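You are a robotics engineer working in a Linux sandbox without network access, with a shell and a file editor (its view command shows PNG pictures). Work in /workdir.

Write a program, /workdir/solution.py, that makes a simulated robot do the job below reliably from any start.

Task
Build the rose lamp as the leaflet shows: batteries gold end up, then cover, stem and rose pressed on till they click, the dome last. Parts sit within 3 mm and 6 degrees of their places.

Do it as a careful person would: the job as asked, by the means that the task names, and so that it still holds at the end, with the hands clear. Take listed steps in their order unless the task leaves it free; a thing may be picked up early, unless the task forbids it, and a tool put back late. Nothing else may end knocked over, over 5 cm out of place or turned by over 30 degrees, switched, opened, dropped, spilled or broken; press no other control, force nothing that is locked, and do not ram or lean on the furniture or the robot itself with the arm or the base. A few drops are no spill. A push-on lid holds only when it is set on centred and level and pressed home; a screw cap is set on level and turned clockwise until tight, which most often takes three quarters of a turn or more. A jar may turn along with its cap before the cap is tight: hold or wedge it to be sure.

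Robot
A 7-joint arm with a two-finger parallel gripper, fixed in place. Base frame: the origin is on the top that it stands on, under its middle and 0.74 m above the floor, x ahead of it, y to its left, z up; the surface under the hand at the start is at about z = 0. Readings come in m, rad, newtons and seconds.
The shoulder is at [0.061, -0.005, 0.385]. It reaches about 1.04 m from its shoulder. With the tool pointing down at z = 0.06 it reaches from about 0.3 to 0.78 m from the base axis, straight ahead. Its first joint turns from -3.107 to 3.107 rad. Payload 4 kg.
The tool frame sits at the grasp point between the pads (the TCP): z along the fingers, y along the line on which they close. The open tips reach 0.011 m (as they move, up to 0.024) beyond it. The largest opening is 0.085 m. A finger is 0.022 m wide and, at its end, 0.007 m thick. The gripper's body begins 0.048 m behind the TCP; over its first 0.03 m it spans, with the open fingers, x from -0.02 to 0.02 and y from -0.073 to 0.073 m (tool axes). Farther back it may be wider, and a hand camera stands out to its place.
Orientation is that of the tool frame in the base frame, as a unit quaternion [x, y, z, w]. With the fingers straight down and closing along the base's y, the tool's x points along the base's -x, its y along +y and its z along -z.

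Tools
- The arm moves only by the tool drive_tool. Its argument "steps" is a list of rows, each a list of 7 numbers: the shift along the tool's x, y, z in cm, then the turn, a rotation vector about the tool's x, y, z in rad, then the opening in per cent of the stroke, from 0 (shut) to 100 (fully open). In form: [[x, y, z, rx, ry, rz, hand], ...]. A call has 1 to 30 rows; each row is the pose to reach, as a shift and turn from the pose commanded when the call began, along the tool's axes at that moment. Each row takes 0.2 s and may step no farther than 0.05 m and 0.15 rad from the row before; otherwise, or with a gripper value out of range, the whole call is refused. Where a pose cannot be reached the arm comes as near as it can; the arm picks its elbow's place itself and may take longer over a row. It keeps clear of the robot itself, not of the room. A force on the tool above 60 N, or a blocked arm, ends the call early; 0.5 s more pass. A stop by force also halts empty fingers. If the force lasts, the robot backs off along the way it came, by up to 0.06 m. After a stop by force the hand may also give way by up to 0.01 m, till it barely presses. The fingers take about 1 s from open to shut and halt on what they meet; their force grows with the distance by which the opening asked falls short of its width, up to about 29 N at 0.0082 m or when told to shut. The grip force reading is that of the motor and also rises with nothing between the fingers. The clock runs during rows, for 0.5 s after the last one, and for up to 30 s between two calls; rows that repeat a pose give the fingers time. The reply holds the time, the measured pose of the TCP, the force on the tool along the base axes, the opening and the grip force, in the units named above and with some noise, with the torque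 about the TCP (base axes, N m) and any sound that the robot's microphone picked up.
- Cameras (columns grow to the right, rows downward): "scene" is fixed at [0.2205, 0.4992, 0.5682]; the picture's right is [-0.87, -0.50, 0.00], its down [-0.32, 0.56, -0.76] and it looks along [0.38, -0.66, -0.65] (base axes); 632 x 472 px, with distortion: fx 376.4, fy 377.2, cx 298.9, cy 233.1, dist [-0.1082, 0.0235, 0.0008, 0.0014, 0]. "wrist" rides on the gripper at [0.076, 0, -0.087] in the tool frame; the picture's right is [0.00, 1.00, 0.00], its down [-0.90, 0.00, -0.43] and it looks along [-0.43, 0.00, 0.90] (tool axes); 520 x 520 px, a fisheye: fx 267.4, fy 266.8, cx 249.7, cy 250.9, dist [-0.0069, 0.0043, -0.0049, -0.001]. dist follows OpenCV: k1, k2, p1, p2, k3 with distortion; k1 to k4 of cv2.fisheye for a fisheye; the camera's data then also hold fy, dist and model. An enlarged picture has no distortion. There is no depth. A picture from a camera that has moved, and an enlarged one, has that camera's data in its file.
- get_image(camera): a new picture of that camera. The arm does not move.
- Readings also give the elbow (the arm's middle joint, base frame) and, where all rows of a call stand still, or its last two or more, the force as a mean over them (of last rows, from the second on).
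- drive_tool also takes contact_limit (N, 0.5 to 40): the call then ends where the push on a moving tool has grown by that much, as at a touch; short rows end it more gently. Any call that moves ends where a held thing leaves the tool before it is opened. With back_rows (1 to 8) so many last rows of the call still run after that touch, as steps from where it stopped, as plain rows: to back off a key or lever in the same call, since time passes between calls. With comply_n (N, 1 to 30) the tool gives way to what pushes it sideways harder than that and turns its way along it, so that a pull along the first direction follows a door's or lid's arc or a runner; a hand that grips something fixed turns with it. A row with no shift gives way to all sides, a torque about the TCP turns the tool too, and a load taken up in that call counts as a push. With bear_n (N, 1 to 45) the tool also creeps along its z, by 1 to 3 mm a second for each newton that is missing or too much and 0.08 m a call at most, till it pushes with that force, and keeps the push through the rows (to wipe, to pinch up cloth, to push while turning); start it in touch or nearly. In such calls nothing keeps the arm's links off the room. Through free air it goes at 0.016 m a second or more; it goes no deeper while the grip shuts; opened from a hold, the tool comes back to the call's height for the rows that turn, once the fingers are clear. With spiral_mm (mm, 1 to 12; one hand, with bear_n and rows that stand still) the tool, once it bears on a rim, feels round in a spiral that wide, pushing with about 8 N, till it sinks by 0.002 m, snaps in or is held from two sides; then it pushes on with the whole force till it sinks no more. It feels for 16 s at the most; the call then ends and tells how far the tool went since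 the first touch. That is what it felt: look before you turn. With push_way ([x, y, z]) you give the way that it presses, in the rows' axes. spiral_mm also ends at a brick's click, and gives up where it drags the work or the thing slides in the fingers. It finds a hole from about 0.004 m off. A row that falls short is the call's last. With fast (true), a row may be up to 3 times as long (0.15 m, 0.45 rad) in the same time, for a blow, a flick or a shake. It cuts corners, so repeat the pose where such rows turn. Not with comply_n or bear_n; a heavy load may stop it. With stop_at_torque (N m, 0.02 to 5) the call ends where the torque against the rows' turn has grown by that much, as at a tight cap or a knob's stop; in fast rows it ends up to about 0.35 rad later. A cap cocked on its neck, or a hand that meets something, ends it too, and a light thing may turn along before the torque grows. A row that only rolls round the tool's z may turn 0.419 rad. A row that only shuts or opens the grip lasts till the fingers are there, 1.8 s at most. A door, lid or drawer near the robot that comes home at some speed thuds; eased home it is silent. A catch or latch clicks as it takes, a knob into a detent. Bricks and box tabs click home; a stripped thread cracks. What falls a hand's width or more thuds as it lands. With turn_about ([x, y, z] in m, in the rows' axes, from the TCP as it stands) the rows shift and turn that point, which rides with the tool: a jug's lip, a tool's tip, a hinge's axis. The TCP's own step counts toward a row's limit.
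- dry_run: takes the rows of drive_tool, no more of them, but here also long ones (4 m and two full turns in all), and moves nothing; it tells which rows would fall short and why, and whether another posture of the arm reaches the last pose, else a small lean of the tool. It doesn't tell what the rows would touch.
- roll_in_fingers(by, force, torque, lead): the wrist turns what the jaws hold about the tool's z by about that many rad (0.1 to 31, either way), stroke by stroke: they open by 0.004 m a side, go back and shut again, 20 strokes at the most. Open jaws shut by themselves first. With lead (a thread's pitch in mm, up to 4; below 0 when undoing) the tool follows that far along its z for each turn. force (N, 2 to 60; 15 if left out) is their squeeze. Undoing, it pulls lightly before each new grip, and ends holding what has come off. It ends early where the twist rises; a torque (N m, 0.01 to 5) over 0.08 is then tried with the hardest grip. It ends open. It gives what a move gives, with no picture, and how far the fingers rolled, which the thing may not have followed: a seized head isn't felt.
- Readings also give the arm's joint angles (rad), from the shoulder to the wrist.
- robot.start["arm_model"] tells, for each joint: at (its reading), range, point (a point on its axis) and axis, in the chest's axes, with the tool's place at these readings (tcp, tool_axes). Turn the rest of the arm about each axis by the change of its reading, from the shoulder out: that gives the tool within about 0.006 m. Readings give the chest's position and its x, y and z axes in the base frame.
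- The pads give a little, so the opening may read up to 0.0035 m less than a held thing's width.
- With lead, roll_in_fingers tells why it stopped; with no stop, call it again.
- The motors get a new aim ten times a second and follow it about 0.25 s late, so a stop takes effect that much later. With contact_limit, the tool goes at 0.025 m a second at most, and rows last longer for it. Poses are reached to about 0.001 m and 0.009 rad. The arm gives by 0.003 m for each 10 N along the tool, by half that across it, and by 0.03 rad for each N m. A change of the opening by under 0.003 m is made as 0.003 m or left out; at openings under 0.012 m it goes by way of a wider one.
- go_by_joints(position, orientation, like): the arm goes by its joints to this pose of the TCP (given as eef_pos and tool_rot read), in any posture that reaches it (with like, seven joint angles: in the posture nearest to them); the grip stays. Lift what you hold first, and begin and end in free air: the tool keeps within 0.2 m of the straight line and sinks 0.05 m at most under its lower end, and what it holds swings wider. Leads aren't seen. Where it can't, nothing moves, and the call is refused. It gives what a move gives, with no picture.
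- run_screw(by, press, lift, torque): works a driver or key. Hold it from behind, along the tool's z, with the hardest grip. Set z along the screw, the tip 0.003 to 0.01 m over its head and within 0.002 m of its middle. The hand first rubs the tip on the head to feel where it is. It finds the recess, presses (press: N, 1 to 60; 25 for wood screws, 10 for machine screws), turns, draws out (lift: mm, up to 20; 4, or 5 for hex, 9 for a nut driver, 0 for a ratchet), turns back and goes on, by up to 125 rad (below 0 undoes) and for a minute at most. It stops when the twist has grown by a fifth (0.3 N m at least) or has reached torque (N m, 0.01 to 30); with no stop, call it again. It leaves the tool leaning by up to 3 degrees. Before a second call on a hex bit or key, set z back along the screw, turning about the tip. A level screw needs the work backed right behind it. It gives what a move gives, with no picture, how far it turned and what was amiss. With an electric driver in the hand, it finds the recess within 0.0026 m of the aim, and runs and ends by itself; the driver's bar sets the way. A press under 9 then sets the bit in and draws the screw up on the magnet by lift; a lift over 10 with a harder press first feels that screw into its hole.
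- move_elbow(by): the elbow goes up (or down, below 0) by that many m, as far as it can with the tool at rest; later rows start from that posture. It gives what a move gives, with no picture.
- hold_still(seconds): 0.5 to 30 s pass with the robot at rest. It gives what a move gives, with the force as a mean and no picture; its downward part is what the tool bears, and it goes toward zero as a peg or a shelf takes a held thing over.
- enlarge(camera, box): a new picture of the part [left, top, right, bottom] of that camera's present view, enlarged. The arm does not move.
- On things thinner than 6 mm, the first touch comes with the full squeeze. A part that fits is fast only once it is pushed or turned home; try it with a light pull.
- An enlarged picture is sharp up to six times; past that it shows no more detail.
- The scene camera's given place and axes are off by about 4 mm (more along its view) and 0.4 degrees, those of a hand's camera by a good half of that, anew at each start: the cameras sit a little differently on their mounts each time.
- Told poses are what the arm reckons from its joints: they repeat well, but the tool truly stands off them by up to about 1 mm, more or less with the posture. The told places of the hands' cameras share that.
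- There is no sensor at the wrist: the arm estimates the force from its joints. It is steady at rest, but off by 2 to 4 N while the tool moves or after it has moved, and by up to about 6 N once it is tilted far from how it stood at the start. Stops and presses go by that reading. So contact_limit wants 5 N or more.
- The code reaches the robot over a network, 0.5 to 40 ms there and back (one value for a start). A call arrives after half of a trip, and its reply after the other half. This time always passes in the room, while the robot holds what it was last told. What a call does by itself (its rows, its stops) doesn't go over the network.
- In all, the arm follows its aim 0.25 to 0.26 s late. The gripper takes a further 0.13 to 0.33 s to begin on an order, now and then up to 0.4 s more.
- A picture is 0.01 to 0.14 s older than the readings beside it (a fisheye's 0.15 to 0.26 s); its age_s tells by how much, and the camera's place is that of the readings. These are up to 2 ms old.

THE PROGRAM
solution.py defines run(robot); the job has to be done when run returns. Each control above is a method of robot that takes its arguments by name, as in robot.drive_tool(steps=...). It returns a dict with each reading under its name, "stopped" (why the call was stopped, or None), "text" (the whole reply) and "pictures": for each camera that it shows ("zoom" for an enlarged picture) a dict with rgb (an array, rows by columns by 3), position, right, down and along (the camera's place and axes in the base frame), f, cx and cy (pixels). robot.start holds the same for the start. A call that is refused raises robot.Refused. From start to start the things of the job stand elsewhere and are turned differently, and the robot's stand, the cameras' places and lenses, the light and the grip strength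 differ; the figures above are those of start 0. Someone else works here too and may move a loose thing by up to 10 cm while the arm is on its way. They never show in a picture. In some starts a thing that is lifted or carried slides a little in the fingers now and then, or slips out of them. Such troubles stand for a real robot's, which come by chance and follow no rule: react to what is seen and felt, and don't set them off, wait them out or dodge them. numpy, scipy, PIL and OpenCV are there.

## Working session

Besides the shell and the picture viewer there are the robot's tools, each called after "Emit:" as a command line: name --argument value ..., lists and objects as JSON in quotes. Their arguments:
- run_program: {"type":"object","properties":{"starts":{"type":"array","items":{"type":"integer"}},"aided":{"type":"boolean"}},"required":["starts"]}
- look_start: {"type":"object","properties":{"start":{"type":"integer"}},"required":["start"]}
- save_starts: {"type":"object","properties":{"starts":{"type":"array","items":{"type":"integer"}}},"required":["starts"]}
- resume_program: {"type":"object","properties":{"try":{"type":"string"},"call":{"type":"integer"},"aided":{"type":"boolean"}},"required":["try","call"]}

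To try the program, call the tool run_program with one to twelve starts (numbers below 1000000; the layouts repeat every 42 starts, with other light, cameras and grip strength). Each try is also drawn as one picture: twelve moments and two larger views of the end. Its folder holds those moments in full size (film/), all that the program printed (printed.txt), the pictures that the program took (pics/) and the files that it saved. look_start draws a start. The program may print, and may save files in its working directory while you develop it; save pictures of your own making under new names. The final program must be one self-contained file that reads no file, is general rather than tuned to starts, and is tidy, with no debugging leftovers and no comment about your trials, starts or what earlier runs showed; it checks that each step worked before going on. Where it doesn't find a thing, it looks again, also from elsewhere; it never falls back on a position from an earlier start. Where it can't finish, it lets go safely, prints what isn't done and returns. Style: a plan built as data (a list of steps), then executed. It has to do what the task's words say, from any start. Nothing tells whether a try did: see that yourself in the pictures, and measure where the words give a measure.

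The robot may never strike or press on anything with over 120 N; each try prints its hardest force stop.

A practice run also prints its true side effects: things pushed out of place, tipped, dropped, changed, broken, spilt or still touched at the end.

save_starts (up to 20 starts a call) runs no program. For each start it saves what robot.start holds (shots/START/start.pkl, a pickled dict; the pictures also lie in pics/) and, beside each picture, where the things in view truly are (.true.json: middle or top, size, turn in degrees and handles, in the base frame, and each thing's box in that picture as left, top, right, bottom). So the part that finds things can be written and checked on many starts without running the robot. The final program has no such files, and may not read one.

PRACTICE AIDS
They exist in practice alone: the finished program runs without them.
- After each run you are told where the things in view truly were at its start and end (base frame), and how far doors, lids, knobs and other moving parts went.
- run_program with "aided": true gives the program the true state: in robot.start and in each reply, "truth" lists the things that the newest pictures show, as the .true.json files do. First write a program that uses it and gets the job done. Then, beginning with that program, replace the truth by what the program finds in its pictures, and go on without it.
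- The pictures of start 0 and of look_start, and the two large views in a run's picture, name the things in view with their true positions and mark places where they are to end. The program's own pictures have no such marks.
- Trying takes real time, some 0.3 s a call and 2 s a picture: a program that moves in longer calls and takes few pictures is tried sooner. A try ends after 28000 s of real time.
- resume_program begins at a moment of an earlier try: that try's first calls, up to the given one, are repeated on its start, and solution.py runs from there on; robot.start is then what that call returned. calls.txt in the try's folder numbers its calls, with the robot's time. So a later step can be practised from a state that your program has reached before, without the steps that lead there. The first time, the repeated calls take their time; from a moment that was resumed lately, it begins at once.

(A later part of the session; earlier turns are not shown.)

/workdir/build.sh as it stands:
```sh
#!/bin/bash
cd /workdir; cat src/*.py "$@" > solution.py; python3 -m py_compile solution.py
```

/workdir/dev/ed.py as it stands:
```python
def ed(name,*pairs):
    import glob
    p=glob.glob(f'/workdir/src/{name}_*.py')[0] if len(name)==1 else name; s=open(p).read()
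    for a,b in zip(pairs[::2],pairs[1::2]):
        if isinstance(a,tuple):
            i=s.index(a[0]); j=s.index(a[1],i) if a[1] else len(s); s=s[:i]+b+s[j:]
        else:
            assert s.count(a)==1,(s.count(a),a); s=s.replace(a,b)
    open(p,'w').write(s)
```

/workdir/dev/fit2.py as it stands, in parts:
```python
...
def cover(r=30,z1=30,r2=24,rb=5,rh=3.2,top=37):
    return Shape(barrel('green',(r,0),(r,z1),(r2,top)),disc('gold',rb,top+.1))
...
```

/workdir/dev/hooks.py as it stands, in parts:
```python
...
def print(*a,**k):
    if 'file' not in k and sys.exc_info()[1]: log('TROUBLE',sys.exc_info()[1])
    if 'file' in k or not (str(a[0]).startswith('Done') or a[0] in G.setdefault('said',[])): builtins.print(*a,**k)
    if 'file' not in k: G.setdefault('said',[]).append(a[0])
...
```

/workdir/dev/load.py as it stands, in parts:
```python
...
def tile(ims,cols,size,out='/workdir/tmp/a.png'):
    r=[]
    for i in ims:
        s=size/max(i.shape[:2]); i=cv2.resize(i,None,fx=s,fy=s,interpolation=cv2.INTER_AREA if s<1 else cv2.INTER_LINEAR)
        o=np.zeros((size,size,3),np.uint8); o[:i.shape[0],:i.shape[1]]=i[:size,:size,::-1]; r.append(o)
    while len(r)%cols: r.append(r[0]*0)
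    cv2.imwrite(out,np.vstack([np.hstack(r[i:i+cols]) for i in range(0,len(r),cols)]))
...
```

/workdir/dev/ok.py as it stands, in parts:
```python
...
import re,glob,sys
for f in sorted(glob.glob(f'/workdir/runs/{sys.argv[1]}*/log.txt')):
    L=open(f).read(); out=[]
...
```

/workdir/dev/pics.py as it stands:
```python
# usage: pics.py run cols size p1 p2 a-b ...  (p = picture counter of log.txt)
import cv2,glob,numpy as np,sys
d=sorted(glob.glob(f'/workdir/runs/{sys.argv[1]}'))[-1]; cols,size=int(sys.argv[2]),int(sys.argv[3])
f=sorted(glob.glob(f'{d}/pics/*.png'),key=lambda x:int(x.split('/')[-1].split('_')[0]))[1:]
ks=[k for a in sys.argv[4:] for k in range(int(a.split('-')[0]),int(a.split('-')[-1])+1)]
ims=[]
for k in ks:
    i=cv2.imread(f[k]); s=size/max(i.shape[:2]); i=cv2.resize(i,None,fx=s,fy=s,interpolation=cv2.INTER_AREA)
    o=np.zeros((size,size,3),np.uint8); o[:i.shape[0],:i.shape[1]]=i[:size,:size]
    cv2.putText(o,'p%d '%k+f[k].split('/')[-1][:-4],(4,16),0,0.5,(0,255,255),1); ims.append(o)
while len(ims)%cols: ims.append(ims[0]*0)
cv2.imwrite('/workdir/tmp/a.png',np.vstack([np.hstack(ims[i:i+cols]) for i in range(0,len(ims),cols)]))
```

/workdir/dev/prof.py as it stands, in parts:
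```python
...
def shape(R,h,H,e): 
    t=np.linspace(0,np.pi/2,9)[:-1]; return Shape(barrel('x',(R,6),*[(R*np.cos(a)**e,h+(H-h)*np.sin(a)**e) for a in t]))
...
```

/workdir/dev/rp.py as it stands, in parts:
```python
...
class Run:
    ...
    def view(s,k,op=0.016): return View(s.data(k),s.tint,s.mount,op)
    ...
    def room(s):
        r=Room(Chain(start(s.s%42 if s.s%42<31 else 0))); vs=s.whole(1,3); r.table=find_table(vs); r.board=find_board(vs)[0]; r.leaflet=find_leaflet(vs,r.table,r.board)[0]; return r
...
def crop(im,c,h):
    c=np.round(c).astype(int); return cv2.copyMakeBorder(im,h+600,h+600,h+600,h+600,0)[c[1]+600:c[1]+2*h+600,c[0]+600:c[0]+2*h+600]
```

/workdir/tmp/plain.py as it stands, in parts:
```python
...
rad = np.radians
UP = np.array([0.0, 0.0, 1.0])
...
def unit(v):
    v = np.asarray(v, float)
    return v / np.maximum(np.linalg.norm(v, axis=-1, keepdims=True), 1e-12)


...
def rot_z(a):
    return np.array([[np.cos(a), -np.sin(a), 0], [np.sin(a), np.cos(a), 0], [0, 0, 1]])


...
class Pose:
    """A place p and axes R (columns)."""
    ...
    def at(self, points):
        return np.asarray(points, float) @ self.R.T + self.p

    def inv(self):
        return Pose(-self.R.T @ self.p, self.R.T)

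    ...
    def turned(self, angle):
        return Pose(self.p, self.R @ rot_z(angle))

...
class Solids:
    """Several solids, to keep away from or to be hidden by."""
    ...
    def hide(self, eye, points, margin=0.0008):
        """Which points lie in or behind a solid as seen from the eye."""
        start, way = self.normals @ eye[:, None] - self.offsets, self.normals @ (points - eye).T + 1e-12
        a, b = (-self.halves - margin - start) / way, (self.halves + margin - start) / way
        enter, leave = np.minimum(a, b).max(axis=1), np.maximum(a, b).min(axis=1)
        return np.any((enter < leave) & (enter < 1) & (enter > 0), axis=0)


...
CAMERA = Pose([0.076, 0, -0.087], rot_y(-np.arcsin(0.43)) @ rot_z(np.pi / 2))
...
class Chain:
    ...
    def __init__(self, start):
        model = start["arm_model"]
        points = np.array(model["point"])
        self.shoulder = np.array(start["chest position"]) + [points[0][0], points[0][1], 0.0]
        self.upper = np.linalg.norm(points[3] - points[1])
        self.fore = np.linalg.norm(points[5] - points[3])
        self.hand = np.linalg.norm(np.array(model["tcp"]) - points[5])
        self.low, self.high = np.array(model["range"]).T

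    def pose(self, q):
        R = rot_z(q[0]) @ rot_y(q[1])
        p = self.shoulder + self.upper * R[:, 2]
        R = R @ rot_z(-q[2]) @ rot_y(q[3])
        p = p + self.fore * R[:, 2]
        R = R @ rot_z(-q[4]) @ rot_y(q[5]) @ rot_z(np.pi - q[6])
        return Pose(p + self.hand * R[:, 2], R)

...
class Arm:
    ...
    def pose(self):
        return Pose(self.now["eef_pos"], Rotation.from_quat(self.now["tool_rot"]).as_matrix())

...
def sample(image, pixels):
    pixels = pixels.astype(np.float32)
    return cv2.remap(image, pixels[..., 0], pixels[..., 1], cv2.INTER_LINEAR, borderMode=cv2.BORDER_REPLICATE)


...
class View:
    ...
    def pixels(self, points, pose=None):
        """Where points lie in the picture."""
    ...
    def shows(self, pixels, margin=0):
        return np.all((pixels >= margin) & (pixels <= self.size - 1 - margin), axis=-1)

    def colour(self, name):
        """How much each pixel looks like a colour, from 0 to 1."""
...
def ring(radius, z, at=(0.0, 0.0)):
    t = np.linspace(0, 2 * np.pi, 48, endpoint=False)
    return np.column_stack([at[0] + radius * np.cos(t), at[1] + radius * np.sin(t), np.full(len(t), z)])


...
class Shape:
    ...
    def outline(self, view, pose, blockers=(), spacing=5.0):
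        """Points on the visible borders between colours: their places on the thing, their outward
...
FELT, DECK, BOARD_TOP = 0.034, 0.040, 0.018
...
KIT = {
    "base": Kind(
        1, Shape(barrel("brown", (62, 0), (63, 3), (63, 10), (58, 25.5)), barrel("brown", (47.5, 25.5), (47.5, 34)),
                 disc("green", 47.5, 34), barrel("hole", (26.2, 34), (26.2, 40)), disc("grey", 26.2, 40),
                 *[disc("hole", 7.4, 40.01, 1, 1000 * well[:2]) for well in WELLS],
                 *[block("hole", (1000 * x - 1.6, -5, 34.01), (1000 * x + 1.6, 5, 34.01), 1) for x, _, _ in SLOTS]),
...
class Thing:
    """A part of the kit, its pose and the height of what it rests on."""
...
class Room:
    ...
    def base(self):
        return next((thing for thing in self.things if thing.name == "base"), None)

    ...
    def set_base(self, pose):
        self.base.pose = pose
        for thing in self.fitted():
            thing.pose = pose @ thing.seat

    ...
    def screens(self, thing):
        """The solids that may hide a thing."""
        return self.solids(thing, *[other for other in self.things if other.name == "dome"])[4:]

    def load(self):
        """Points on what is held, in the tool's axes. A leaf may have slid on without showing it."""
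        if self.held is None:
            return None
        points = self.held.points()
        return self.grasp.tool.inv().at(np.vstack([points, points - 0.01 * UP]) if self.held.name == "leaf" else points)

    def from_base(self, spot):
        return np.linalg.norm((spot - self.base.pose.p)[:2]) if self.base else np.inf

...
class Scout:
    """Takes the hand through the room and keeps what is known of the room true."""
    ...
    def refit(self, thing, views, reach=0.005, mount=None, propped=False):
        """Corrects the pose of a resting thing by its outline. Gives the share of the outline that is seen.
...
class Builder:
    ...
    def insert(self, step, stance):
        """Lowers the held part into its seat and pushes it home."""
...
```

Emit:
run_program --starts '[318,319,320,321,322,323,324,325,326,327,328,329]'

```text
start 318: the program ran to its end; ended at 1239 s after 723 calls; force stops 0; side effects: none; picture: runs/047_start318/film.png
truly, at the start (base frame, m): lamp base middle [0.437, -0.069, 0.02], turned -128.0 degrees; battery middle [0.774, -0.077, 0.025], turned 129.0 degrees; battery middle [0.672, 0.109, 0.025], turned -86.0 degrees; battery middle [0.786, -0.291, 0.025], turned -152.0 degrees; leaf pick middle [0.705, -0.2, 0.042], turned -180.0 degrees; leaf pick middle [0.645, -0.2, 0.042], turned 180.0 degrees; lamp dome middle [0.242, -0.24, 0.072], turned -170.0 degrees; battery cover middle [0.6, -0.27, 0.037], turned 180.0 degrees; light stem middle [0.779, -0.214, 0.006], turned 49.0 degrees; lamp rose middle [0.626, -0.123, 0.038], turned 157.0 degrees; rose lamp leaflet middle [0.545, -0.435, 0.133], turned 180.0 degrees; lamp parts board middle [0.645, -0.17, 0.009], turned -180.0 degrees
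truly, at the end (base frame, m): lamp base middle [0.437, -0.069, 0.02], turned -128.0 degrees; leaf pick middle [0.461, -0.039, 0.058], turned 52.0 degrees; leaf pick middle [0.413, -0.099, 0.058], turned 51.0 degrees; lamp dome middle [0.438, -0.069, 0.099], turned -130.0 degrees; battery cover middle [0.437, -0.069, 0.053], turned -103.0 degrees; light stem middle [0.437, -0.069, 0.082], turned -132.0 degrees; lamp rose middle [0.437, -0.069, 0.113], turned -162.0 degrees; lamp parts board middle [0.645, -0.17, 0.009], turned -180.0 degrees; rose lamp leaflet middle [0.545, -0.435, 0.133], turned 180.0 degrees
Done: put battery 1 in, gold end up
Done: put battery 2 in, gold end up
Done: put battery 3 in, gold end up
Done: press the cover on
press the stem on: the stem is no longer where it was
Done: press the stem on
Done: push leaf 1 into its slot
Done: push leaf 2 into its slot
Done: press the rose on
Done: set the dome over it all

start 319: the program ran to its end; ended at 1104 s after 640 calls; force stops 0; side effects: none; picture: runs/047_start319/film.png
truly, at the start (base frame, m): lamp base middle [0.484, 0.012, 0.02], turned 154.0 degrees; battery middle [0.566, 0.331, 0.025], turned -85.0 degrees; battery middle [0.655, 0.339, 0.025], turned -24.0 degrees; battery middle [0.534, 0.237, 0.029], turned -135.0 degrees; leaf pick middle [0.711, 0.216, 0.042], turned -135.0 degrees; leaf pick middle [0.668, 0.173, 0.042], turned -135.0 degrees; lamp dome middle [0.36, -0.106, 0.072], turned -137.0 degrees; battery cover middle [0.686, 0.092, 0.037], turned -135.0 degrees; light stem middle [0.799, 0.237, 0.006], turned 119.0 degrees; lamp rose middle [0.583, 0.203, 0.038], turned 164.0 degrees; rose lamp leaflet middle [0.763, -0.063, 0.133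], turned -135.0 degrees
truly, at the end (base frame, m): lamp base middle [0.484, 0.012, 0.02], turned 154.0 degrees; leaf pick middle [0.519, -0.005, 0.058], turned 154.0 degrees; leaf pick middle [0.45, 0.029, 0.058], turned 154.0 degrees; lamp dome middle [0.484, 0.013, 0.099], turned -118.0 degrees; battery cover middle [0.484, 0.012, 0.053], turned 123.0 degrees; lamp rose middle [0.484, 0.012, 0.113], turned 140.0 degrees; rose lamp leaflet middle [0.763, -0.063, 0.133], turned -135.0 degrees; lamp parts board middle [0.647, 0.195, 0.009], turned -135.0 degrees
put battery 1 in, gold end up: a part is no longer where it was
Done: put battery 1 in, gold end up
Done: put battery 2 in, gold end up
Done: put battery 3 in, gold end up
Done: press the cover on
Done: press the stem on
Done: push leaf 1 into its slot
Done: push leaf 2 into its slot
Done: press the rose on
Done: set the dome over it all

start 320: the program ran to its end; ended at 1052 s after 621 calls; force stops 0; side effects: none; picture: runs/047_start320/film.png
truly, at the start (base frame, m): lamp base middle [0.371, 0.071, 0.02], turned -12.0 degrees; battery middle [0.54, 0.357, 0.025], turned -59.0 degrees; battery middle [0.667, 0.323, 0.025], turned -60.0 degrees; battery middle [0.749, 0.321, 0.025], turned -1.0 degrees; leaf pick middle [0.709, 0.221, 0.042], turned -127.0 degrees; leaf pick middle [0.673, 0.173, 0.042], turned -127.0 degrees; lamp dome middle [0.484, -0.087, 0.072], turned -151.0 degrees; battery cover middle [0.701, 0.095, 0.037], turned -127.0 degrees; light stem middle [0.59, 0.179, 0.029], turned -127.0 degrees; lamp rose middle [0.793, 0.18, 0.038], turned -145.0 degrees; rose lamp leaflet middle [0.763, -0.064, 0.133], turned -135.0 degrees; lamp parts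 board middle [0.649, 0.191, 0.009], turned -127.0 degrees
truly, at the end (base frame, m): lamp base middle [0.371, 0.071, 0.02], turned -12.0 degrees; leaf pick middle [0.334, 0.079, 0.058], turned 168.0 degrees; leaf pick middle [0.409, 0.064, 0.058], turned 168.0 degrees; lamp dome middle [0.371, 0.072, 0.099], turned -135.0 degrees; battery cover middle [0.371, 0.071, 0.053], turned -25.0 degrees; lamp rose middle [0.371, 0.072, 0.113], turned 62.0 degrees; lamp parts board middle [0.649, 0.191, 0.009], turned -127.0 degrees; rose lamp leaflet middle [0.763, -0.064, 0.133], turned -135.0 degrees
Done: put battery 1 in, gold end up
Done: put battery 2 in, gold end up
Done: put battery 3 in, gold end up
Done: press the cover on
Done: press the stem on
Done: push leaf 1 into its slot
Done: push leaf 2 into its slot
Done: press the rose on
Done: set the dome over it all

start 321: the program ran to its end; ended at 1127 s after 671 calls; force stops 0; side effects: none; picture: runs/047_start321/film.png
truly, at the start (base frame, m): lamp base middle [0.317, 0.156, 0.02], turned -112.0 degrees; battery middle [0.55, 0.443, 0.025], turned 8.0 degrees; battery middle [0.454, 0.404, 0.025], turned -123.0 degrees; battery middle [0.624, 0.453, 0.025], turned 164.0 degrees; leaf pick middle [0.64, 0.286, 0.042], turned -135.0 degrees; leaf pick middle [0.598, 0.244, 0.042], turned -135.0 degrees; lamp dome middle [0.365, -0.032, 0.072], turned -57.0 degrees; battery cover middle [0.615, 0.163, 0.037], turned -135.0 degrees; light stem middle [0.387, 0.388, 0.006], turned 39.0 degrees; lamp rose middle [0.55, 0.218, 0.038], turned -137.0 degrees; rose lamp leaflet middle [0.716, 0.035, 0.133], turned -134.0 degrees; lamp parts board middle [0.576, 0.265, 0.009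], turned -135.0 degrees
truly, at the end (base frame, m): lamp base middle [0.317, 0.156, 0.02], turned -112.0 degrees; leaf pick middle [0.302, 0.12, 0.058], turned 68.0 degrees; leaf pick middle [0.332, 0.191, 0.058], turned -113.0 degrees; lamp dome middle [0.317, 0.156, 0.099], turned -19.0 degrees; battery cover middle [0.317, 0.156, 0.053], turned -26.0 degrees; light stem middle [0.317, 0.156, 0.082], turned 148.0 degrees; lamp rose middle [0.317, 0.156, 0.113], turned -123.0 degrees; lamp parts board middle [0.576, 0.265, 0.009], turned -135.0 degrees; rose lamp leaflet middle [0.716, 0.035, 0.133], turned -134.0 degrees
Done: put battery 1 in, gold end up
Done: put battery 2 in, gold end up
Done: put battery 3 in, gold end up
Done: press the cover on
Done: press the stem on
Done: push leaf 1 into its slot
Done: push leaf 2 into its slot
Done: press the rose on
Done: set the dome over it all

start 322: the program ran to its end; ended at 1293 s after 760 calls; force stops 0; side effects: none; picture: runs/047_start322/film.png
truly, at the start (base frame, m): lamp base middle [0.433, 0.186, 0.02], turned -4.0 degrees; battery middle [0.493, 0.426, 0.025], turned 131.0 degrees; battery middle [0.514, 0.47, 0.025], turned -15.0 degrees; battery middle [0.534, 0.308, 0.029], turned -135.0 degrees; leaf pick middle [0.711, 0.286, 0.042], turned -135.0 degrees; leaf pick middle [0.668, 0.244, 0.042], turned -135.0 degrees; lamp dome middle [0.453, -0.105, 0.072], turned -83.0 degrees; battery cover middle [0.686, 0.163, 0.037], turned -135.0 degrees; light stem middle [0.844, 0.265, 0.006], turned -123.0 degrees; lamp rose middle [0.712, 0.409, 0.02], turned 158.0 degrees
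truly, at the end (base frame, m): lamp base middle [0.434, 0.186, 0.02], turned -3.0 degrees; leaf pick middle [0.472, 0.184, 0.058], turned 176.0 degrees; leaf pick middle [0.395, 0.188, 0.058], turned 176.0 degrees; lamp dome middle [0.434, 0.186, 0.099], turned -57.0 degrees; battery cover middle [0.434, 0.186, 0.053], turned 146.0 degrees; lamp rose middle [0.434, 0.186, 0.113], turned 51.0 degrees; lamp parts board middle [0.647, 0.265, 0.009], turned -135.0 degrees; rose lamp leaflet middle [0.763, 0.007, 0.133], turned -135.0 degrees
Done: put battery 1 in, gold end up
Done: put battery 2 in, gold end up
Done: put battery 3 in, gold end up
Done: press the cover on
Done: press the stem on
Done: push leaf 1 into its slot
push leaf 2 into its slot: the part slipped out of the fingers
Done: push leaf 2 into its slot
Done: press the rose on
Done: set the dome over it all

start 323: the program ran to its end; ended at 1136 s after 665 calls; force stops 0; side effects: none; picture: runs/047_start323/film.png
truly, at the start (base frame, m): lamp base middle [0.283, 0.201, 0.02], turned -2.0 degrees; battery middle [0.38, 0.463, 0.025], turned -55.0 degrees; battery middle [0.445, 0.424, 0.025], turned 70.0 degrees; battery middle [0.428, 0.343, 0.029], turned -135.0 degrees; leaf pick middle [0.605, 0.322, 0.042], turned -135.0 degrees; leaf pick middle [0.562, 0.279, 0.042], turned -135.0 degrees; lamp dome middle [0.333, -0.084, 0.072], turned 42.0 degrees; battery cover middle [0.58, 0.198, 0.037], turned -135.0 degrees; light stem middle [0.481, 0.297, 0.029], turned -135.0 degrees; lamp rose middle [0.583, 0.481, 0.02], turned -78.0 degrees; lamp parts board middle [0.541, 0.3, 0.009], turned -135.0 degrees
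truly, at the end (base frame, m): lamp base middle [0.284, 0.201, 0.02], turned -2.0 degrees; leaf pick middle [0.322, 0.2, 0.058], turned 178.0 degrees; leaf pick middle [0.245, 0.202, 0.058], turned -2.0 degrees; lamp dome middle [0.283, 0.201, 0.099], turned 31.0 degrees; battery cover middle [0.284, 0.201, 0.053], turned -50.0 degrees; lamp rose middle [0.284, 0.201, 0.113], turned 159.0 degrees; lamp parts board middle [0.541, 0.3, 0.009], turned -135.0 degrees; rose lamp leaflet middle [0.657, 0.042, 0.133], turned -135.0 degrees
Done: put battery 1 in, gold end up
Done: put battery 2 in, gold end up
Done: put battery 3 in, gold end up
Done: press the cover on
Done: press the stem on
Done: push leaf 1 into its slot
Done: push leaf 2 into its slot
Done: press the rose on
Done: set the dome over it all

start 324: the program ran to its end; ended at 1103 s after 657 calls; force stops 0; side effects: none; picture: runs/047_start324/film.png
truly, at the start (base frame, m): lamp base middle [0.267, 0.191, 0.02], turned 26.0 degrees; battery middle [0.555, 0.476, 0.025], turned -101.0 degrees; battery middle [0.423, 0.429, 0.025], turned 73.0 degrees; battery middle [0.428, 0.343, 0.029], turned -135.0 degrees; leaf pick middle [0.605, 0.322, 0.042], turned -135.0 degrees; leaf pick middle [0.562, 0.279, 0.042], turned -135.0 degrees; lamp dome middle [0.369, 0.015, 0.072], turned -162.0 degrees; battery cover middle [0.58, 0.198, 0.037], turned -135.0 degrees; light stem middle [0.702, 0.357, 0.006], turned 112.0 degrees; lamp rose middle [0.62, 0.411, 0.02], turned 21.0 degrees; rose lamp leaflet middle [0.661, 0.039, 0.133], turned -135.0 degrees; lamp parts board middle [0.541, 0.3, 0.009], turned -135.0 degrees
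truly, at the end (base frame, m): lamp base middle [0.267, 0.191, 0.02], turned 26.0 degrees; leaf pick middle [0.302, 0.208, 0.058], turned -155.0 degrees; leaf pick middle [0.233, 0.174, 0.058], turned 26.0 degrees; lamp dome middle [0.267, 0.191, 0.099], turned -136.0 degrees; battery cover middle [0.267, 0.191, 0.053], turned -175.0 degrees; lamp rose middle [0.267, 0.19, 0.113], turned -106.0 degrees; lamp parts board middle [0.541, 0.3, 0.009], turned -135.0 degrees; rose lamp leaflet middle [0.661, 0.039, 0.133], turned -135.0 degrees
Done: put battery 1 in, gold end up
Done: put battery 2 in, gold end up
Done: put battery 3 in, gold end up
press the cover on: the cover has slid in the fingers
Done: press the cover on
press the stem on: the base is no longer where it was
Done: press the stem on
Done: push leaf 1 into its slot
Done: push leaf 2 into its slot
Done: press the rose on
Done: set the dome over it all

start 325: the program ran to its end; ended at 1233 s after 703 calls; force stops 0; side effects: none; picture: runs/047_start325/film.png
truly, at the start (base frame, m): lamp base middle [0.279, 0.145, 0.02], turned -42.0 degrees; battery middle [0.431, 0.339, 0.025], turned -66.0 degrees; battery middle [0.425, 0.38, 0.025], turned 126.0 degrees; battery middle [0.605, 0.354, 0.025], turned -81.0 degrees; leaf pick middle [0.605, 0.251, 0.042], turned -135.0 degrees; leaf pick middle [0.562, 0.208, 0.042], turned -135.0 degrees; lamp dome middle [0.292, -0.107, 0.072], turned 139.0 degrees; battery cover middle [0.58, 0.127, 0.037], turned -135.0 degrees; light stem middle [0.481, 0.226, 0.029], turned -135.0 degrees; lamp rose middle [0.728, 0.29, 0.02], turned 140.0 degrees; rose lamp leaflet middle [0.664, -0.016, 0.133], turned -134.0 degrees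; lamp parts board middle [0.541, 0.23, 0.009], turned -135.0 degrees
truly, at the end (base frame, m): lamp base middle [0.279, 0.145, 0.02], turned -42.0 degrees; leaf pick middle [0.308, 0.12, 0.058], turned -42.0 degrees; leaf pick middle [0.251, 0.171, 0.058], turned -41.0 degrees; lamp dome middle [0.279, 0.146, 0.099], turned -159.0 degrees; battery cover middle [0.279, 0.145, 0.053], turned -162.0 degrees; light stem middle [0.28, 0.145, 0.082], turned -85.0 degrees; lamp rose middle [0.28, 0.145, 0.113], turned 45.0 degrees; lamp parts board middle [0.541, 0.23, 0.009], turned -135.0 degrees; rose lamp leaflet middle [0.664, -0.016, 0.133], turned -134.0 degrees
Done: put battery 1 in, gold end up
Done: put battery 2 in, gold end up
Done: put battery 3 in, gold end up
Done: press the cover on
Done: press the stem on
Done: push leaf 1 into its slot
Done: push leaf 2 into its slot
Done: press the rose on
Done: set the dome over it all

start 326: the program ran to its end; ended at 1244 s after 709 calls; force stops 0; side effects: none; picture: runs/047_start326/film.png
truly, at the start (base frame, m): lamp base middle [0.339, 0.114, 0.02], turned 135.0 degrees; battery middle [0.58, 0.451, 0.025], turned 47.0 degrees; battery middle [0.61, 0.416, 0.025], turned 116.0 degrees; battery middle [0.463, 0.307, 0.029], turned -135.0 degrees; leaf pick middle [0.64, 0.286, 0.042], turned -135.0 degrees; leaf pick middle [0.598, 0.244, 0.042], turned -135.0 degrees; lamp dome middle [0.391, -0.048, 0.072], turned -133.0 degrees; battery cover middle [0.615, 0.163, 0.037], turned -135.0 degrees; light stem middle [0.702, 0.34, 0.006], turned 49.0 degrees; lamp rose middle [0.709, 0.252, 0.038], turned -69.0 degrees; lamp parts board middle [0.576, 0.265, 0.009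], turned -135.0 degrees; rose lamp leaflet middle [0.693, 0.016, 0.133], turned -136.0 degrees
truly, at the end (base frame, m): lamp base middle [0.339, 0.113, 0.02], turned 135.0 degrees; leaf pick middle [0.312, 0.14, 0.058], turned 135.0 degrees; leaf pick middle [0.366, 0.086, 0.058], turned -45.0 degrees; lamp dome middle [0.338, 0.113, 0.099], turned -141.0 degrees; battery cover middle [0.339, 0.113, 0.053], turned 157.0 degrees; light stem middle [0.339, 0.113, 0.082], turned 1.0 degrees; lamp rose middle [0.339, 0.113, 0.113], turned 69.0 degrees; lamp parts board middle [0.576, 0.265, 0.009], turned -135.0 degrees; rose lamp leaflet middle [0.693, 0.016, 0.133], turned -136.0 degrees
Done: put battery 1 in, gold end up
Done: put battery 2 in, gold end up
Done: put battery 3 in, gold end up
press the cover on: the cover has slid in the fingers
Done: press the cover on
Done: press the stem on
Done: push leaf 1 into its slot
Done: push leaf 2 into its slot
Done: press the rose on
Done: set the dome over it all

start 327: the program ran to its end; ended at 1204 s after 662 calls; force stops 0; side effects: none; picture: runs/047_start327/film.png
truly, at the start (base frame, m): lamp base middle [0.371, 0.086, 0.02], turned -58.0 degrees; battery middle [0.506, 0.416, 0.025], turned 89.0 degrees; battery middle [0.479, 0.304, 0.025], turned -125.0 degrees; battery middle [0.499, 0.201, 0.029], turned -135.0 degrees; leaf pick middle [0.675, 0.18, 0.042], turned -135.0 degrees; leaf pick middle [0.633, 0.138, 0.042], turned -135.0 degrees; lamp dome middle [0.347, -0.146, 0.072], turned 156.0 degrees; battery cover middle [0.651, 0.056, 0.037], turned -135.0 degrees; light stem middle [0.778, 0.199, 0.006], turned -44.0 degrees; lamp rose middle [0.715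, 0.279, 0.02], turned 95.0 degrees; rose lamp leaflet middle [0.728, -0.089, 0.133], turned -135.0 degrees
truly, at the end (base frame, m): lamp base middle [0.372, 0.086, 0.02], turned -58.0 degrees; leaf pick middle [0.392, 0.053, 0.058], turned 122.0 degrees; leaf pick middle [0.351, 0.118, 0.058], turned -57.0 degrees; lamp dome middle [0.373, 0.085, 0.099], turned -166.0 degrees; battery cover middle [0.372, 0.086, 0.053], turned -177.0 degrees; light stem middle [0.372, 0.086, 0.082], turned -14.0 degrees; lamp rose middle [0.372, 0.086, 0.113], turned -123.0 degrees; lamp parts board middle [0.612, 0.159, 0.009], turned -135.0 degrees; rose lamp leaflet middle [0.728, -0.089, 0.133], turned -135.0 degrees
Done: put battery 1 in, gold end up
Done: put battery 2 in, gold end up
Done: put battery 3 in, gold end up
Done: press the cover on
Done: press the stem on
Done: push leaf 1 into its slot
Done: push leaf 2 into its slot
Done: press the rose on
Done: set the dome over it all

start 328: the program ran to its end; ended at 1049 s after 620 calls; force stops 0; side effects: none; picture: runs/047_start328/film.png
truly, at the start (base frame, m): lamp base middle [0.458, 0.141, 0.02], turned -138.0 degrees; battery middle [0.543, 0.401, 0.025], turned 86.0 degrees; battery middle [0.552, 0.483, 0.025], turned -150.0 degrees; battery middle [0.507, 0.341, 0.025], turned -33.0 degrees; leaf pick middle [0.711, 0.286, 0.042], turned -135.0 degrees; leaf pick middle [0.668, 0.244, 0.042], turned -135.0 degrees; lamp dome middle [0.397, -0.025, 0.072], turned -56.0 degrees; battery cover middle [0.686, 0.162, 0.037], turned -135.0 degrees; light stem middle [0.577, 0.348, 0.024], turned 47.0 degrees; lamp rose middle [0.769, 0.365, 0.02], turned -91.0 degrees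; rose lamp leaflet middle [0.765, 0.011, 0.133], turned -134.0 degrees; lamp parts board middle [0.647, 0.265, 0.009], turned -135.0 degrees
truly, at the end (base frame, m): lamp base middle [0.458, 0.141, 0.02], turned -138.0 degrees; leaf pick middle [0.43, 0.115, 0.058], turned 42.0 degrees; leaf pick middle [0.487, 0.167, 0.058], turned 42.0 degrees; lamp dome middle [0.459, 0.142, 0.099], turned -32.0 degrees; battery cover middle [0.458, 0.141, 0.053], turned -36.0 degrees; lamp rose middle [0.458, 0.141, 0.113], turned 58.0 degrees; lamp parts board middle [0.647, 0.265, 0.009], turned -135.0 degrees; rose lamp leaflet middle [0.765, 0.011, 0.133], turned -134.0 degrees
Done: put battery 1 in, gold end up
Done: put battery 2 in, gold end up
Done: put battery 3 in, gold end up
Done: press the cover on
Done: press the stem on
Done: push leaf 1 into its slot
Done: push leaf 2 into its slot
Done: press the rose on
Done: set the dome over it all

start 329: the program ran to its end; ended at 1374 s after 772 calls; force stops 0; side effects: none; picture: runs/047_start329/film.png
truly, at the start (base frame, m): lamp base middle [0.315, -0.187, 0.02], turned -14.0 degrees; battery middle [0.653, -0.104, 0.025], turned -92.0 degrees; battery middle [0.551, 0.064, 0.025], turned -137.0 degrees; battery middle [0.495, -0.11, 0.029], turned -180.0 degrees; leaf pick middle [0.605, -0.25, 0.042], turned 180.0 degrees; leaf pick middle [0.545, -0.25, 0.042], turned -180.0 degrees; lamp dome middle [0.141, -0.248, 0.072], turned 117.0 degrees; battery cover middle [0.5, -0.32, 0.037], turned -180.0 degrees; light stem middle [0.653, -0.211, 0.006], turned 12.0 degrees; lamp rose middle [0.688, -0.292, 0.02], turned -80.0 degrees; lamp parts board middle [0.545,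 -0.22, 0.009], turned -180.0 degrees; rose lamp leaflet middle [0.445, -0.485, 0.133], turned 180.0 degrees
truly, at the end (base frame, m): lamp base middle [0.315, -0.187, 0.02], turned -14.0 degrees; leaf pick middle [0.352, -0.196, 0.058], turned 166.0 degrees; leaf pick middle [0.277, -0.178, 0.058], turned 166.0 degrees; lamp dome middle [0.315, -0.187, 0.099], turned 151.0 degrees; battery cover middle [0.315, -0.187, 0.053], turned -130.0 degrees; light stem middle [0.315, -0.187, 0.082], turned 8.0 degrees; lamp rose middle [0.315, -0.187, 0.113], turned 41.0 degrees; lamp parts board middle [0.544, -0.22, 0.009], turned -180.0 degrees; rose lamp leaflet middle [0.445, -0.485, 0.133], turned 180.0 degrees
Done: put battery 1 in, gold end up
Done: put battery 2 in, gold end up
Done: put battery 3 in, gold end up
Done: press the cover on
press the stem on: the fingers met something beside the stem
press the stem on: the fingers met something beside the stem
Done: press the stem on
Done: push leaf 1 into its slot
Done: push leaf 2 into its slot
Done: press the rose on
Done: set the dome over it all
```

```bash
cd /workdir/dev && cat > bat.py <<'E'
# for each run: the last close picture of the base in which the wells are not yet covered
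from rp import *
ims=[]
for d in sorted(glob.glob(f'/workdir/runs/{sys.argv[1]}*')):
    r=Run(os.path.basename(d)); base=np.array(eval(sys.argv[2])[r.s]+(0.056,)); best=None
    for k in range(8,len(r.f)):
        if 'zoom' not in r.f[k]: continue
        j=json.load(open(r.f[k][:-4]+'.json'))
        if np.linalg.norm(np.array(j['position'])-base)>0.22: continue
        v=r.view(k); c=v.pixels(base)
        if not v.shows(c,60): continue
        ringp=v.pixels(base+ring(0.0175,0)); g=sample(v.colour('green'),ringp[None]).mean(); gold=sample(v.colour('gold'),ringp[None]).mean()
        if g<0.3 and gold>0.1 and not Solids(v.hand).hide(v.pose.p,base+ring(0.0175,0)).any(): best=(k,v,c)
        if best and g>0.8 and k>best[0]+6 and not Solids(v.hand).hide(v.pose.p,base[None]).any() and k>45: break
    k,v,c=best; h=int(0.04*v.f[0]/np.linalg.norm(base-v.pose.p)); im=cv2.resize(crop(v.rgb,c+[0,h//4],h),(260,260)); cv2.putText(im,'%d p%d'%(r.s,k),(4,16),0,0.5,(255,255,0),1); ims.append(im)
tile(ims,6,240)
E
python3 bat.py 047 "{318:(.437,-.069),319:(.484,.012),320:(.371,.071),321:(.317,.156),322:(.434,.186),323:(.284,.201),324:(.267,.191),325:(.279,.145),326:(.339,.113),327:(.372,.086),328:(.458,.141),329:(.315,-.187)}"
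```

```text
(no output)
```

View /workdir/tmp/a.png

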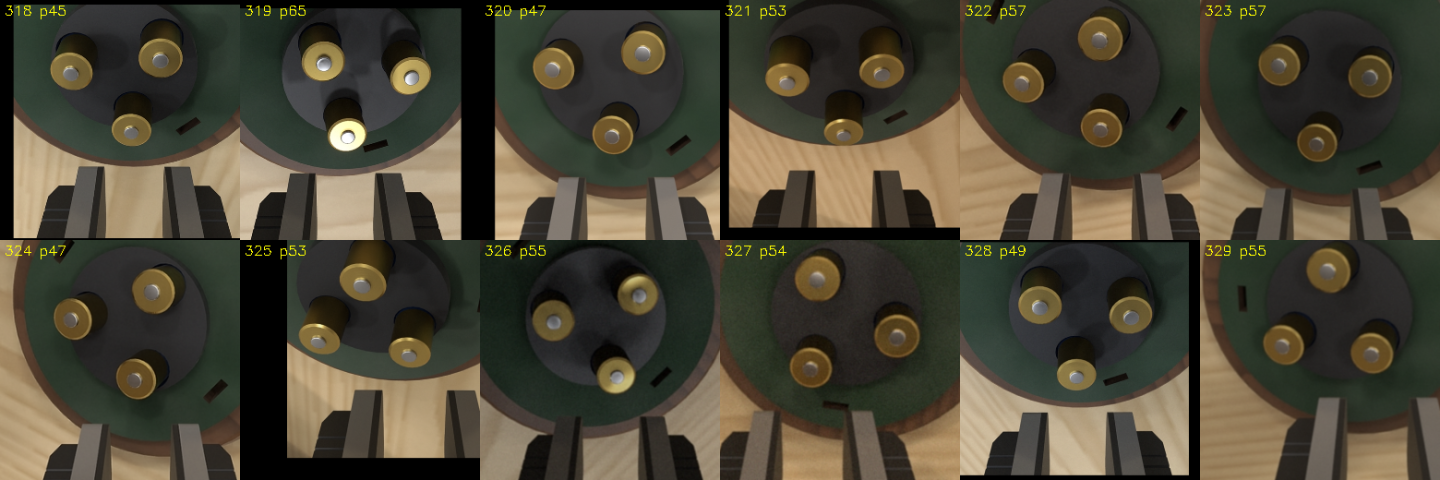

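```bash
cd /workdir/dev && python3 pics.py 047_start324 8 190 70-101 && cp ../tmp/a.png ../tmp/b.png; python3 pics.py 047_start329 8 190 76-107
```

```text
(no output)
```

View /workdir/tmp/b.png

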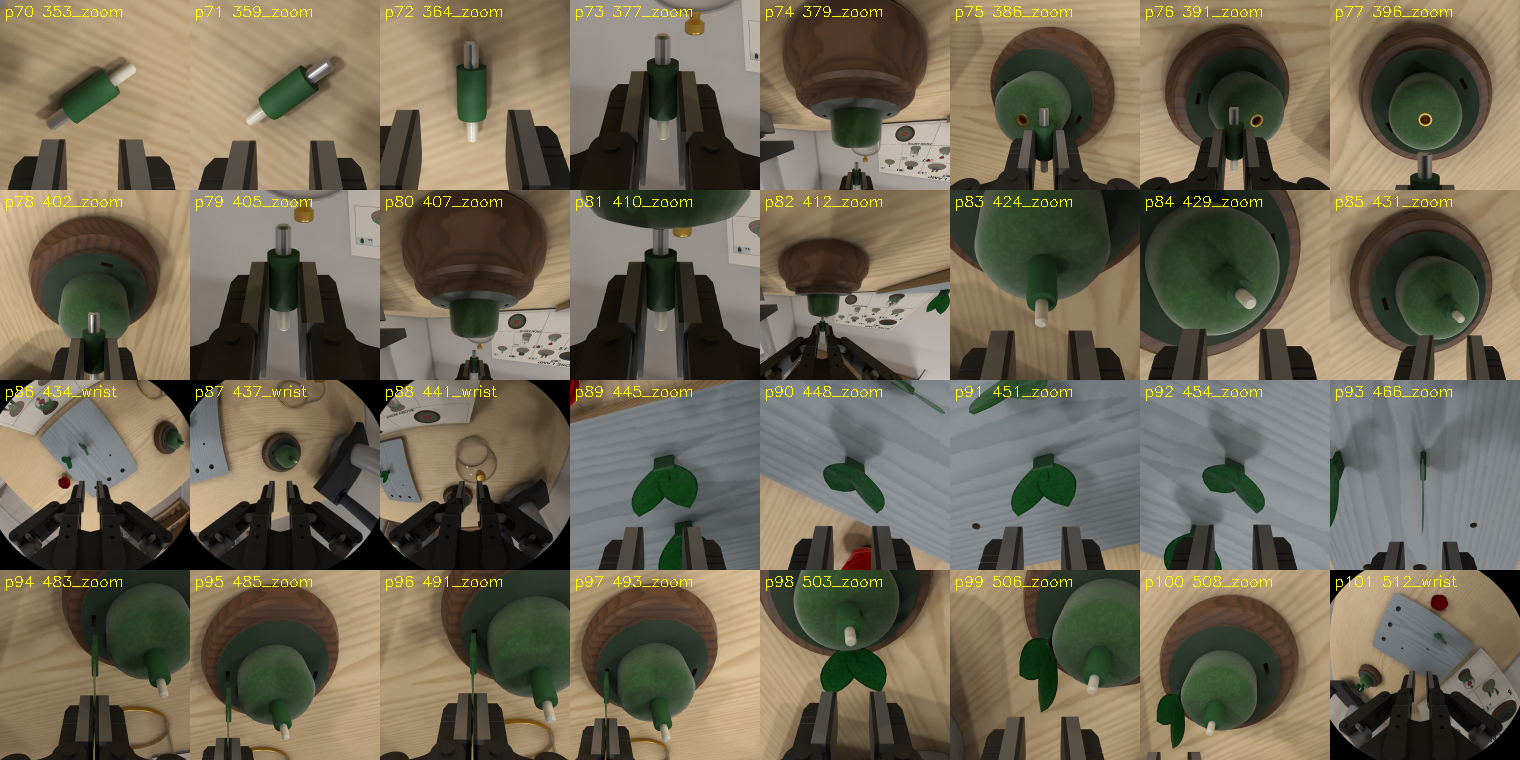

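View /workdir/tmp/a.png

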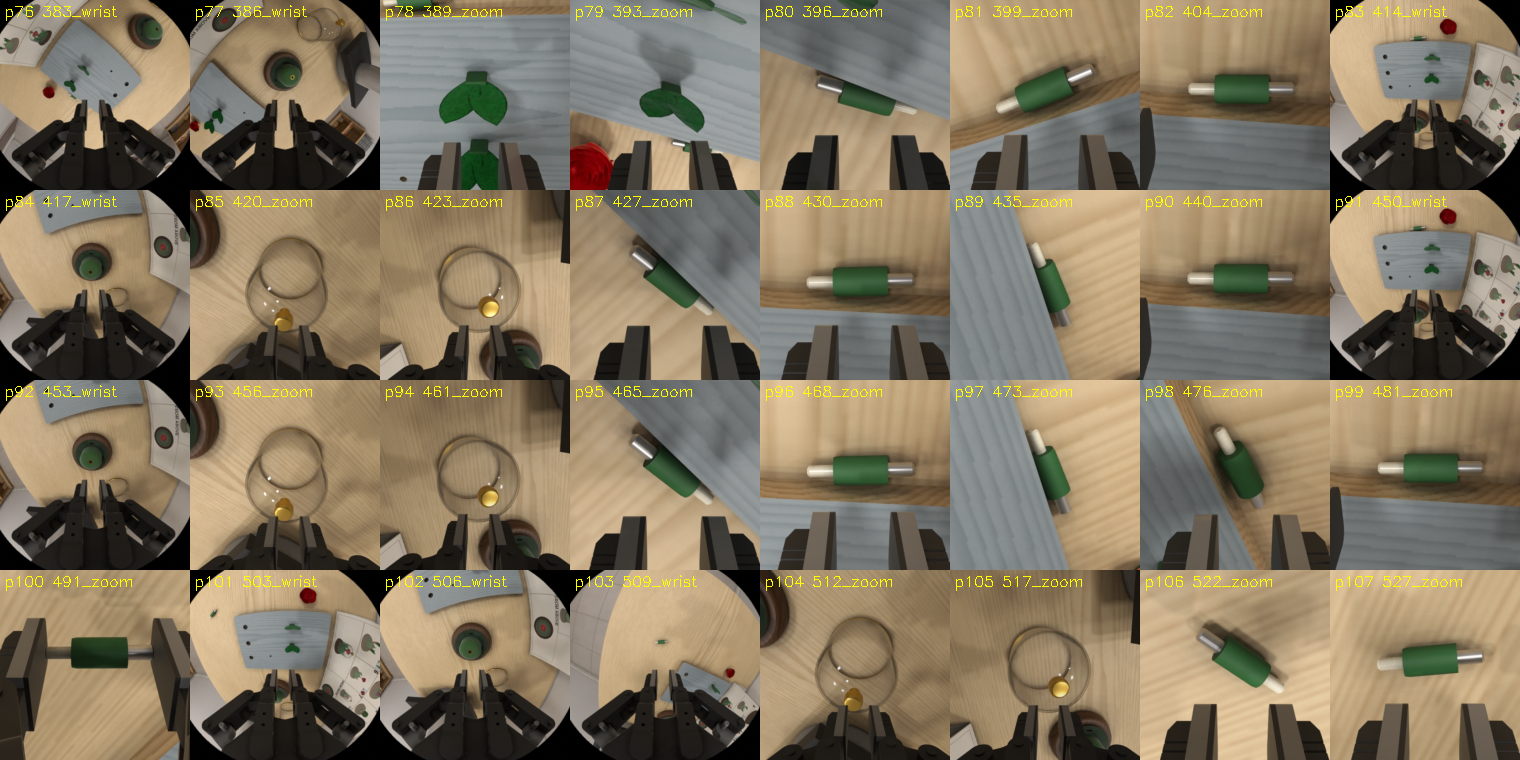

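```bash
cd /workdir/dev && cat > t4.py <<'E'
from rp import *
r=Run('047_start324'); room=r.room()
base=Thing('base',Pose([.267,.191,0],rot_z(rad(26)))); cover=Thing('cover',base.pose@Pose(FELT*UP)); cover.seat=Pose(FELT*UP); room.things=[base,cover]
s=Scout.__new__(Scout); s.room=room
vs=[r.view(k,0.0115) for k in (75,76,77,78)]
for _ in range(2): print(s.refit(base,vs,0.016,r.mount),base.pose.p,1000*r.mount)
p0=base.pose
for k in (74,80,82):
    room.set_base(p0); v=r.view(k,0.0115); sh=s.refit(base,[v],0.004); d=base.pose.p-p0.p; sight=unit(p0.p-v.pose.p)*[1,1,0]
    print(k,'share %.2f'%sh,1000*d,'rest',1000*(d-sight*(sight@d)),'elev',np.degrees(np.arcsin(unit(v.pose.p-p0.p)[2])))
E
python3 t4.py
```

```text
0.8624595469255664 [ 0.2672  0.1902 -0.    ] [ 1.4224  0.4118  3.5483  3.5158 -4.8209 -0.4345]
0.8614891913530824 [ 0.2672  0.1902 -0.    ] [ 1.4062  0.4224  3.5493  3.5705 -4.7399 -0.5956]
74 share 0.16 [ 0.6898 -1.7456  0.0004] rest [ 0.1907 -0.3751  0.0004] elev 28.152352110317235
80 share 0.14 [ 1.2519 -1.0758  0.0004] rest [0.7674 0.0136 0.0004] elev 26.618675510945817
82 share 0.24 [ 0.992  -1.5431  0.0004] rest [ 0.3194 -0.0921  0.0004] elev 20.26125808202539
```

```bash
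cd /workdir/dev && cat >> t4.py <<'E'
ims=[]
for k in (74,80,82):
    room.set_base(p0); v=r.view(k,0.0115); big=cv2.resize(v.rgb,None,fx=1.5,fy=1.5,interpolation=cv2.INTER_CUBIC); big=np.clip(big*1.5,0,255).astype(np.uint8)
    local,n,i,o=KIT['base'].shape.outline(v,p0,room.screens(base))
    for p in (v.pixels(p0.at(local))+.5)*1.5-.5: cv2.circle(big,(int(p[0]*16),int(p[1]*16)),18,(0,255,255),-1,cv2.LINE_AA,4)
    ims.append(big[::-1,::-1].copy())
tile(ims[:2],2,760)
E
python3 t4.py >/dev/null
```

```text
(no output)
```

View /workdir/tmp/a.png

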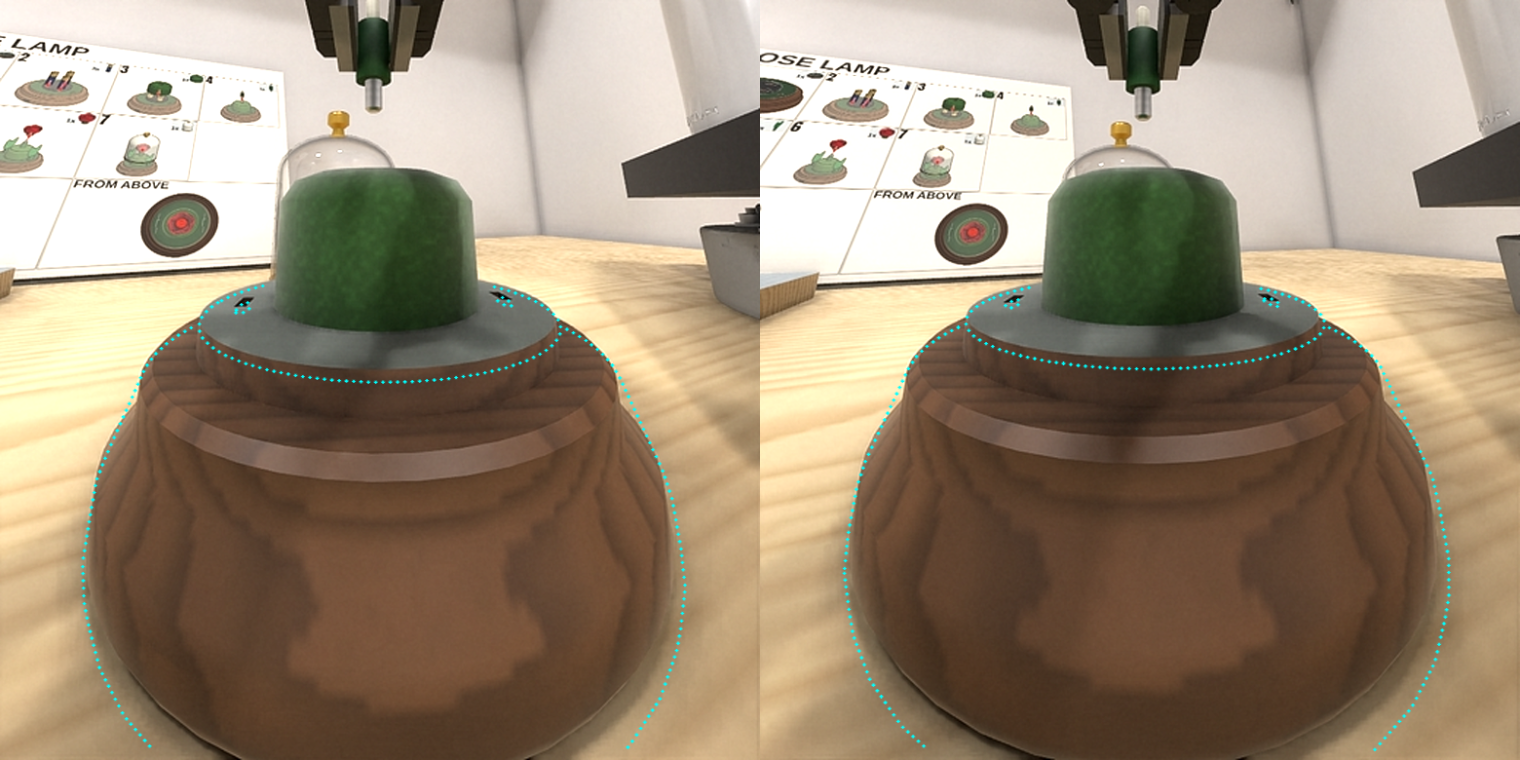

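```bash
cd /workdir/dev && cat > t5.py <<'E'
from rp import *
import collections
r=Run('047_start324')
for k in (74,80,82): print(k,np.round((r.view(k).told@CAMERA.inv()).R[2],2))
D=collections.defaultdict(list)
for d in sorted(glob.glob('/workdir/runs/03[3-9]*')+glob.glob('/workdir/runs/04[56]*')):
    if not os.path.exists(d+'/log.txt'): continue
    f=sorted(glob.glob(f'{d}/pics/*.png'),key=lambda x:(int(x.split('/')[-1].split('_')[0]),x))[1:]
    for m in re.finditer(r'p(\d+) [^\n]*base share (\S+)',open(d+'/log.txt').read()):
        j=json.load(open(f[int(m[1])][:-4]+'.json')); R=np.column_stack([j['right'],j['down'],j['along']])@CAMERA.R.T
        D[round(np.degrees(np.arcsin(np.clip(R[2,0],-1,1)))/10)*10].append(float(m[2]))
for k in sorted(D): print(k,len(D[k]),'min %.2f median %.2f'%(min(D[k]),np.median(D[k])))
E
python3 t5.py
```

```text
74 [-0.98 -0.   -0.17]
80 [-0.99 -0.   -0.15]
82 [-0.99 -0.   -0.15]
-80 4 min 0.22 median 0.36
-70 12 min 0.25 median 0.55
-60 20 min 0.44 median 0.56
-50 8 min 0.50 median 0.61
-40 92 min 0.53 median 0.71
-30 2 min 0.70 median 0.70
-20 653 min 0.38 median 0.82
-10 1174 min 0.33 median 0.81
0 50 min 0.27 median 0.50
10 66 min 0.74 median 0.85
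20 42 min 0.72 median 0.92
50 6 min 0.87 median 0.93
60 10 min 0.97 median 1.00
```

```bash
cd /workdir && cat > tmp/e.py <<'E'
import sys; sys.path.insert(0,'/workdir/dev')
from ed import ed
ed('h','''            camera_up, roll, down = (turned[:, 2] @ grasp.tool.R).T
            blind = (camera_up > 0.9) & (self.room.from_base(pose.p) < 0.05)  # the fingers would hide the base
''','''            pitch, roll, down = (turned[:, 2] @ grasp.tool.R).T
            # A level hand doesn't see the base under it: the fingers hide it, or the camera is right beside it.
            blind = (np.abs(pitch) > 0.9) & (self.room.from_base(pose.p) < 0.05)
''')
E
python3 tmp/e.py; awk 'length>120' src/*.py; ./build.sh dev/hooks.py; grep -l -E "insert c\S+ lean (6[5-9]|7|8)[0-9]? " runs/03[3-9]*/log.txt runs/04[56]*/log.txt | while read f; do echo $f $(grep -E "insert c\S+ lean (6[5-9]|7[0-9]|8[0-9]) " $f | wc -l); done
```

```text
runs/035_start156/log.txt 1
runs/036_start171/log.txt 1
runs/036_start173/log.txt 1
runs/037_start172/log.txt 1
runs/037_start178/log.txt 1
runs/039_start195/log.txt 1
runs/039_start198/log.txt 1
runs/045_start301/log.txt 12
runs/045_start304/log.txt 1
```

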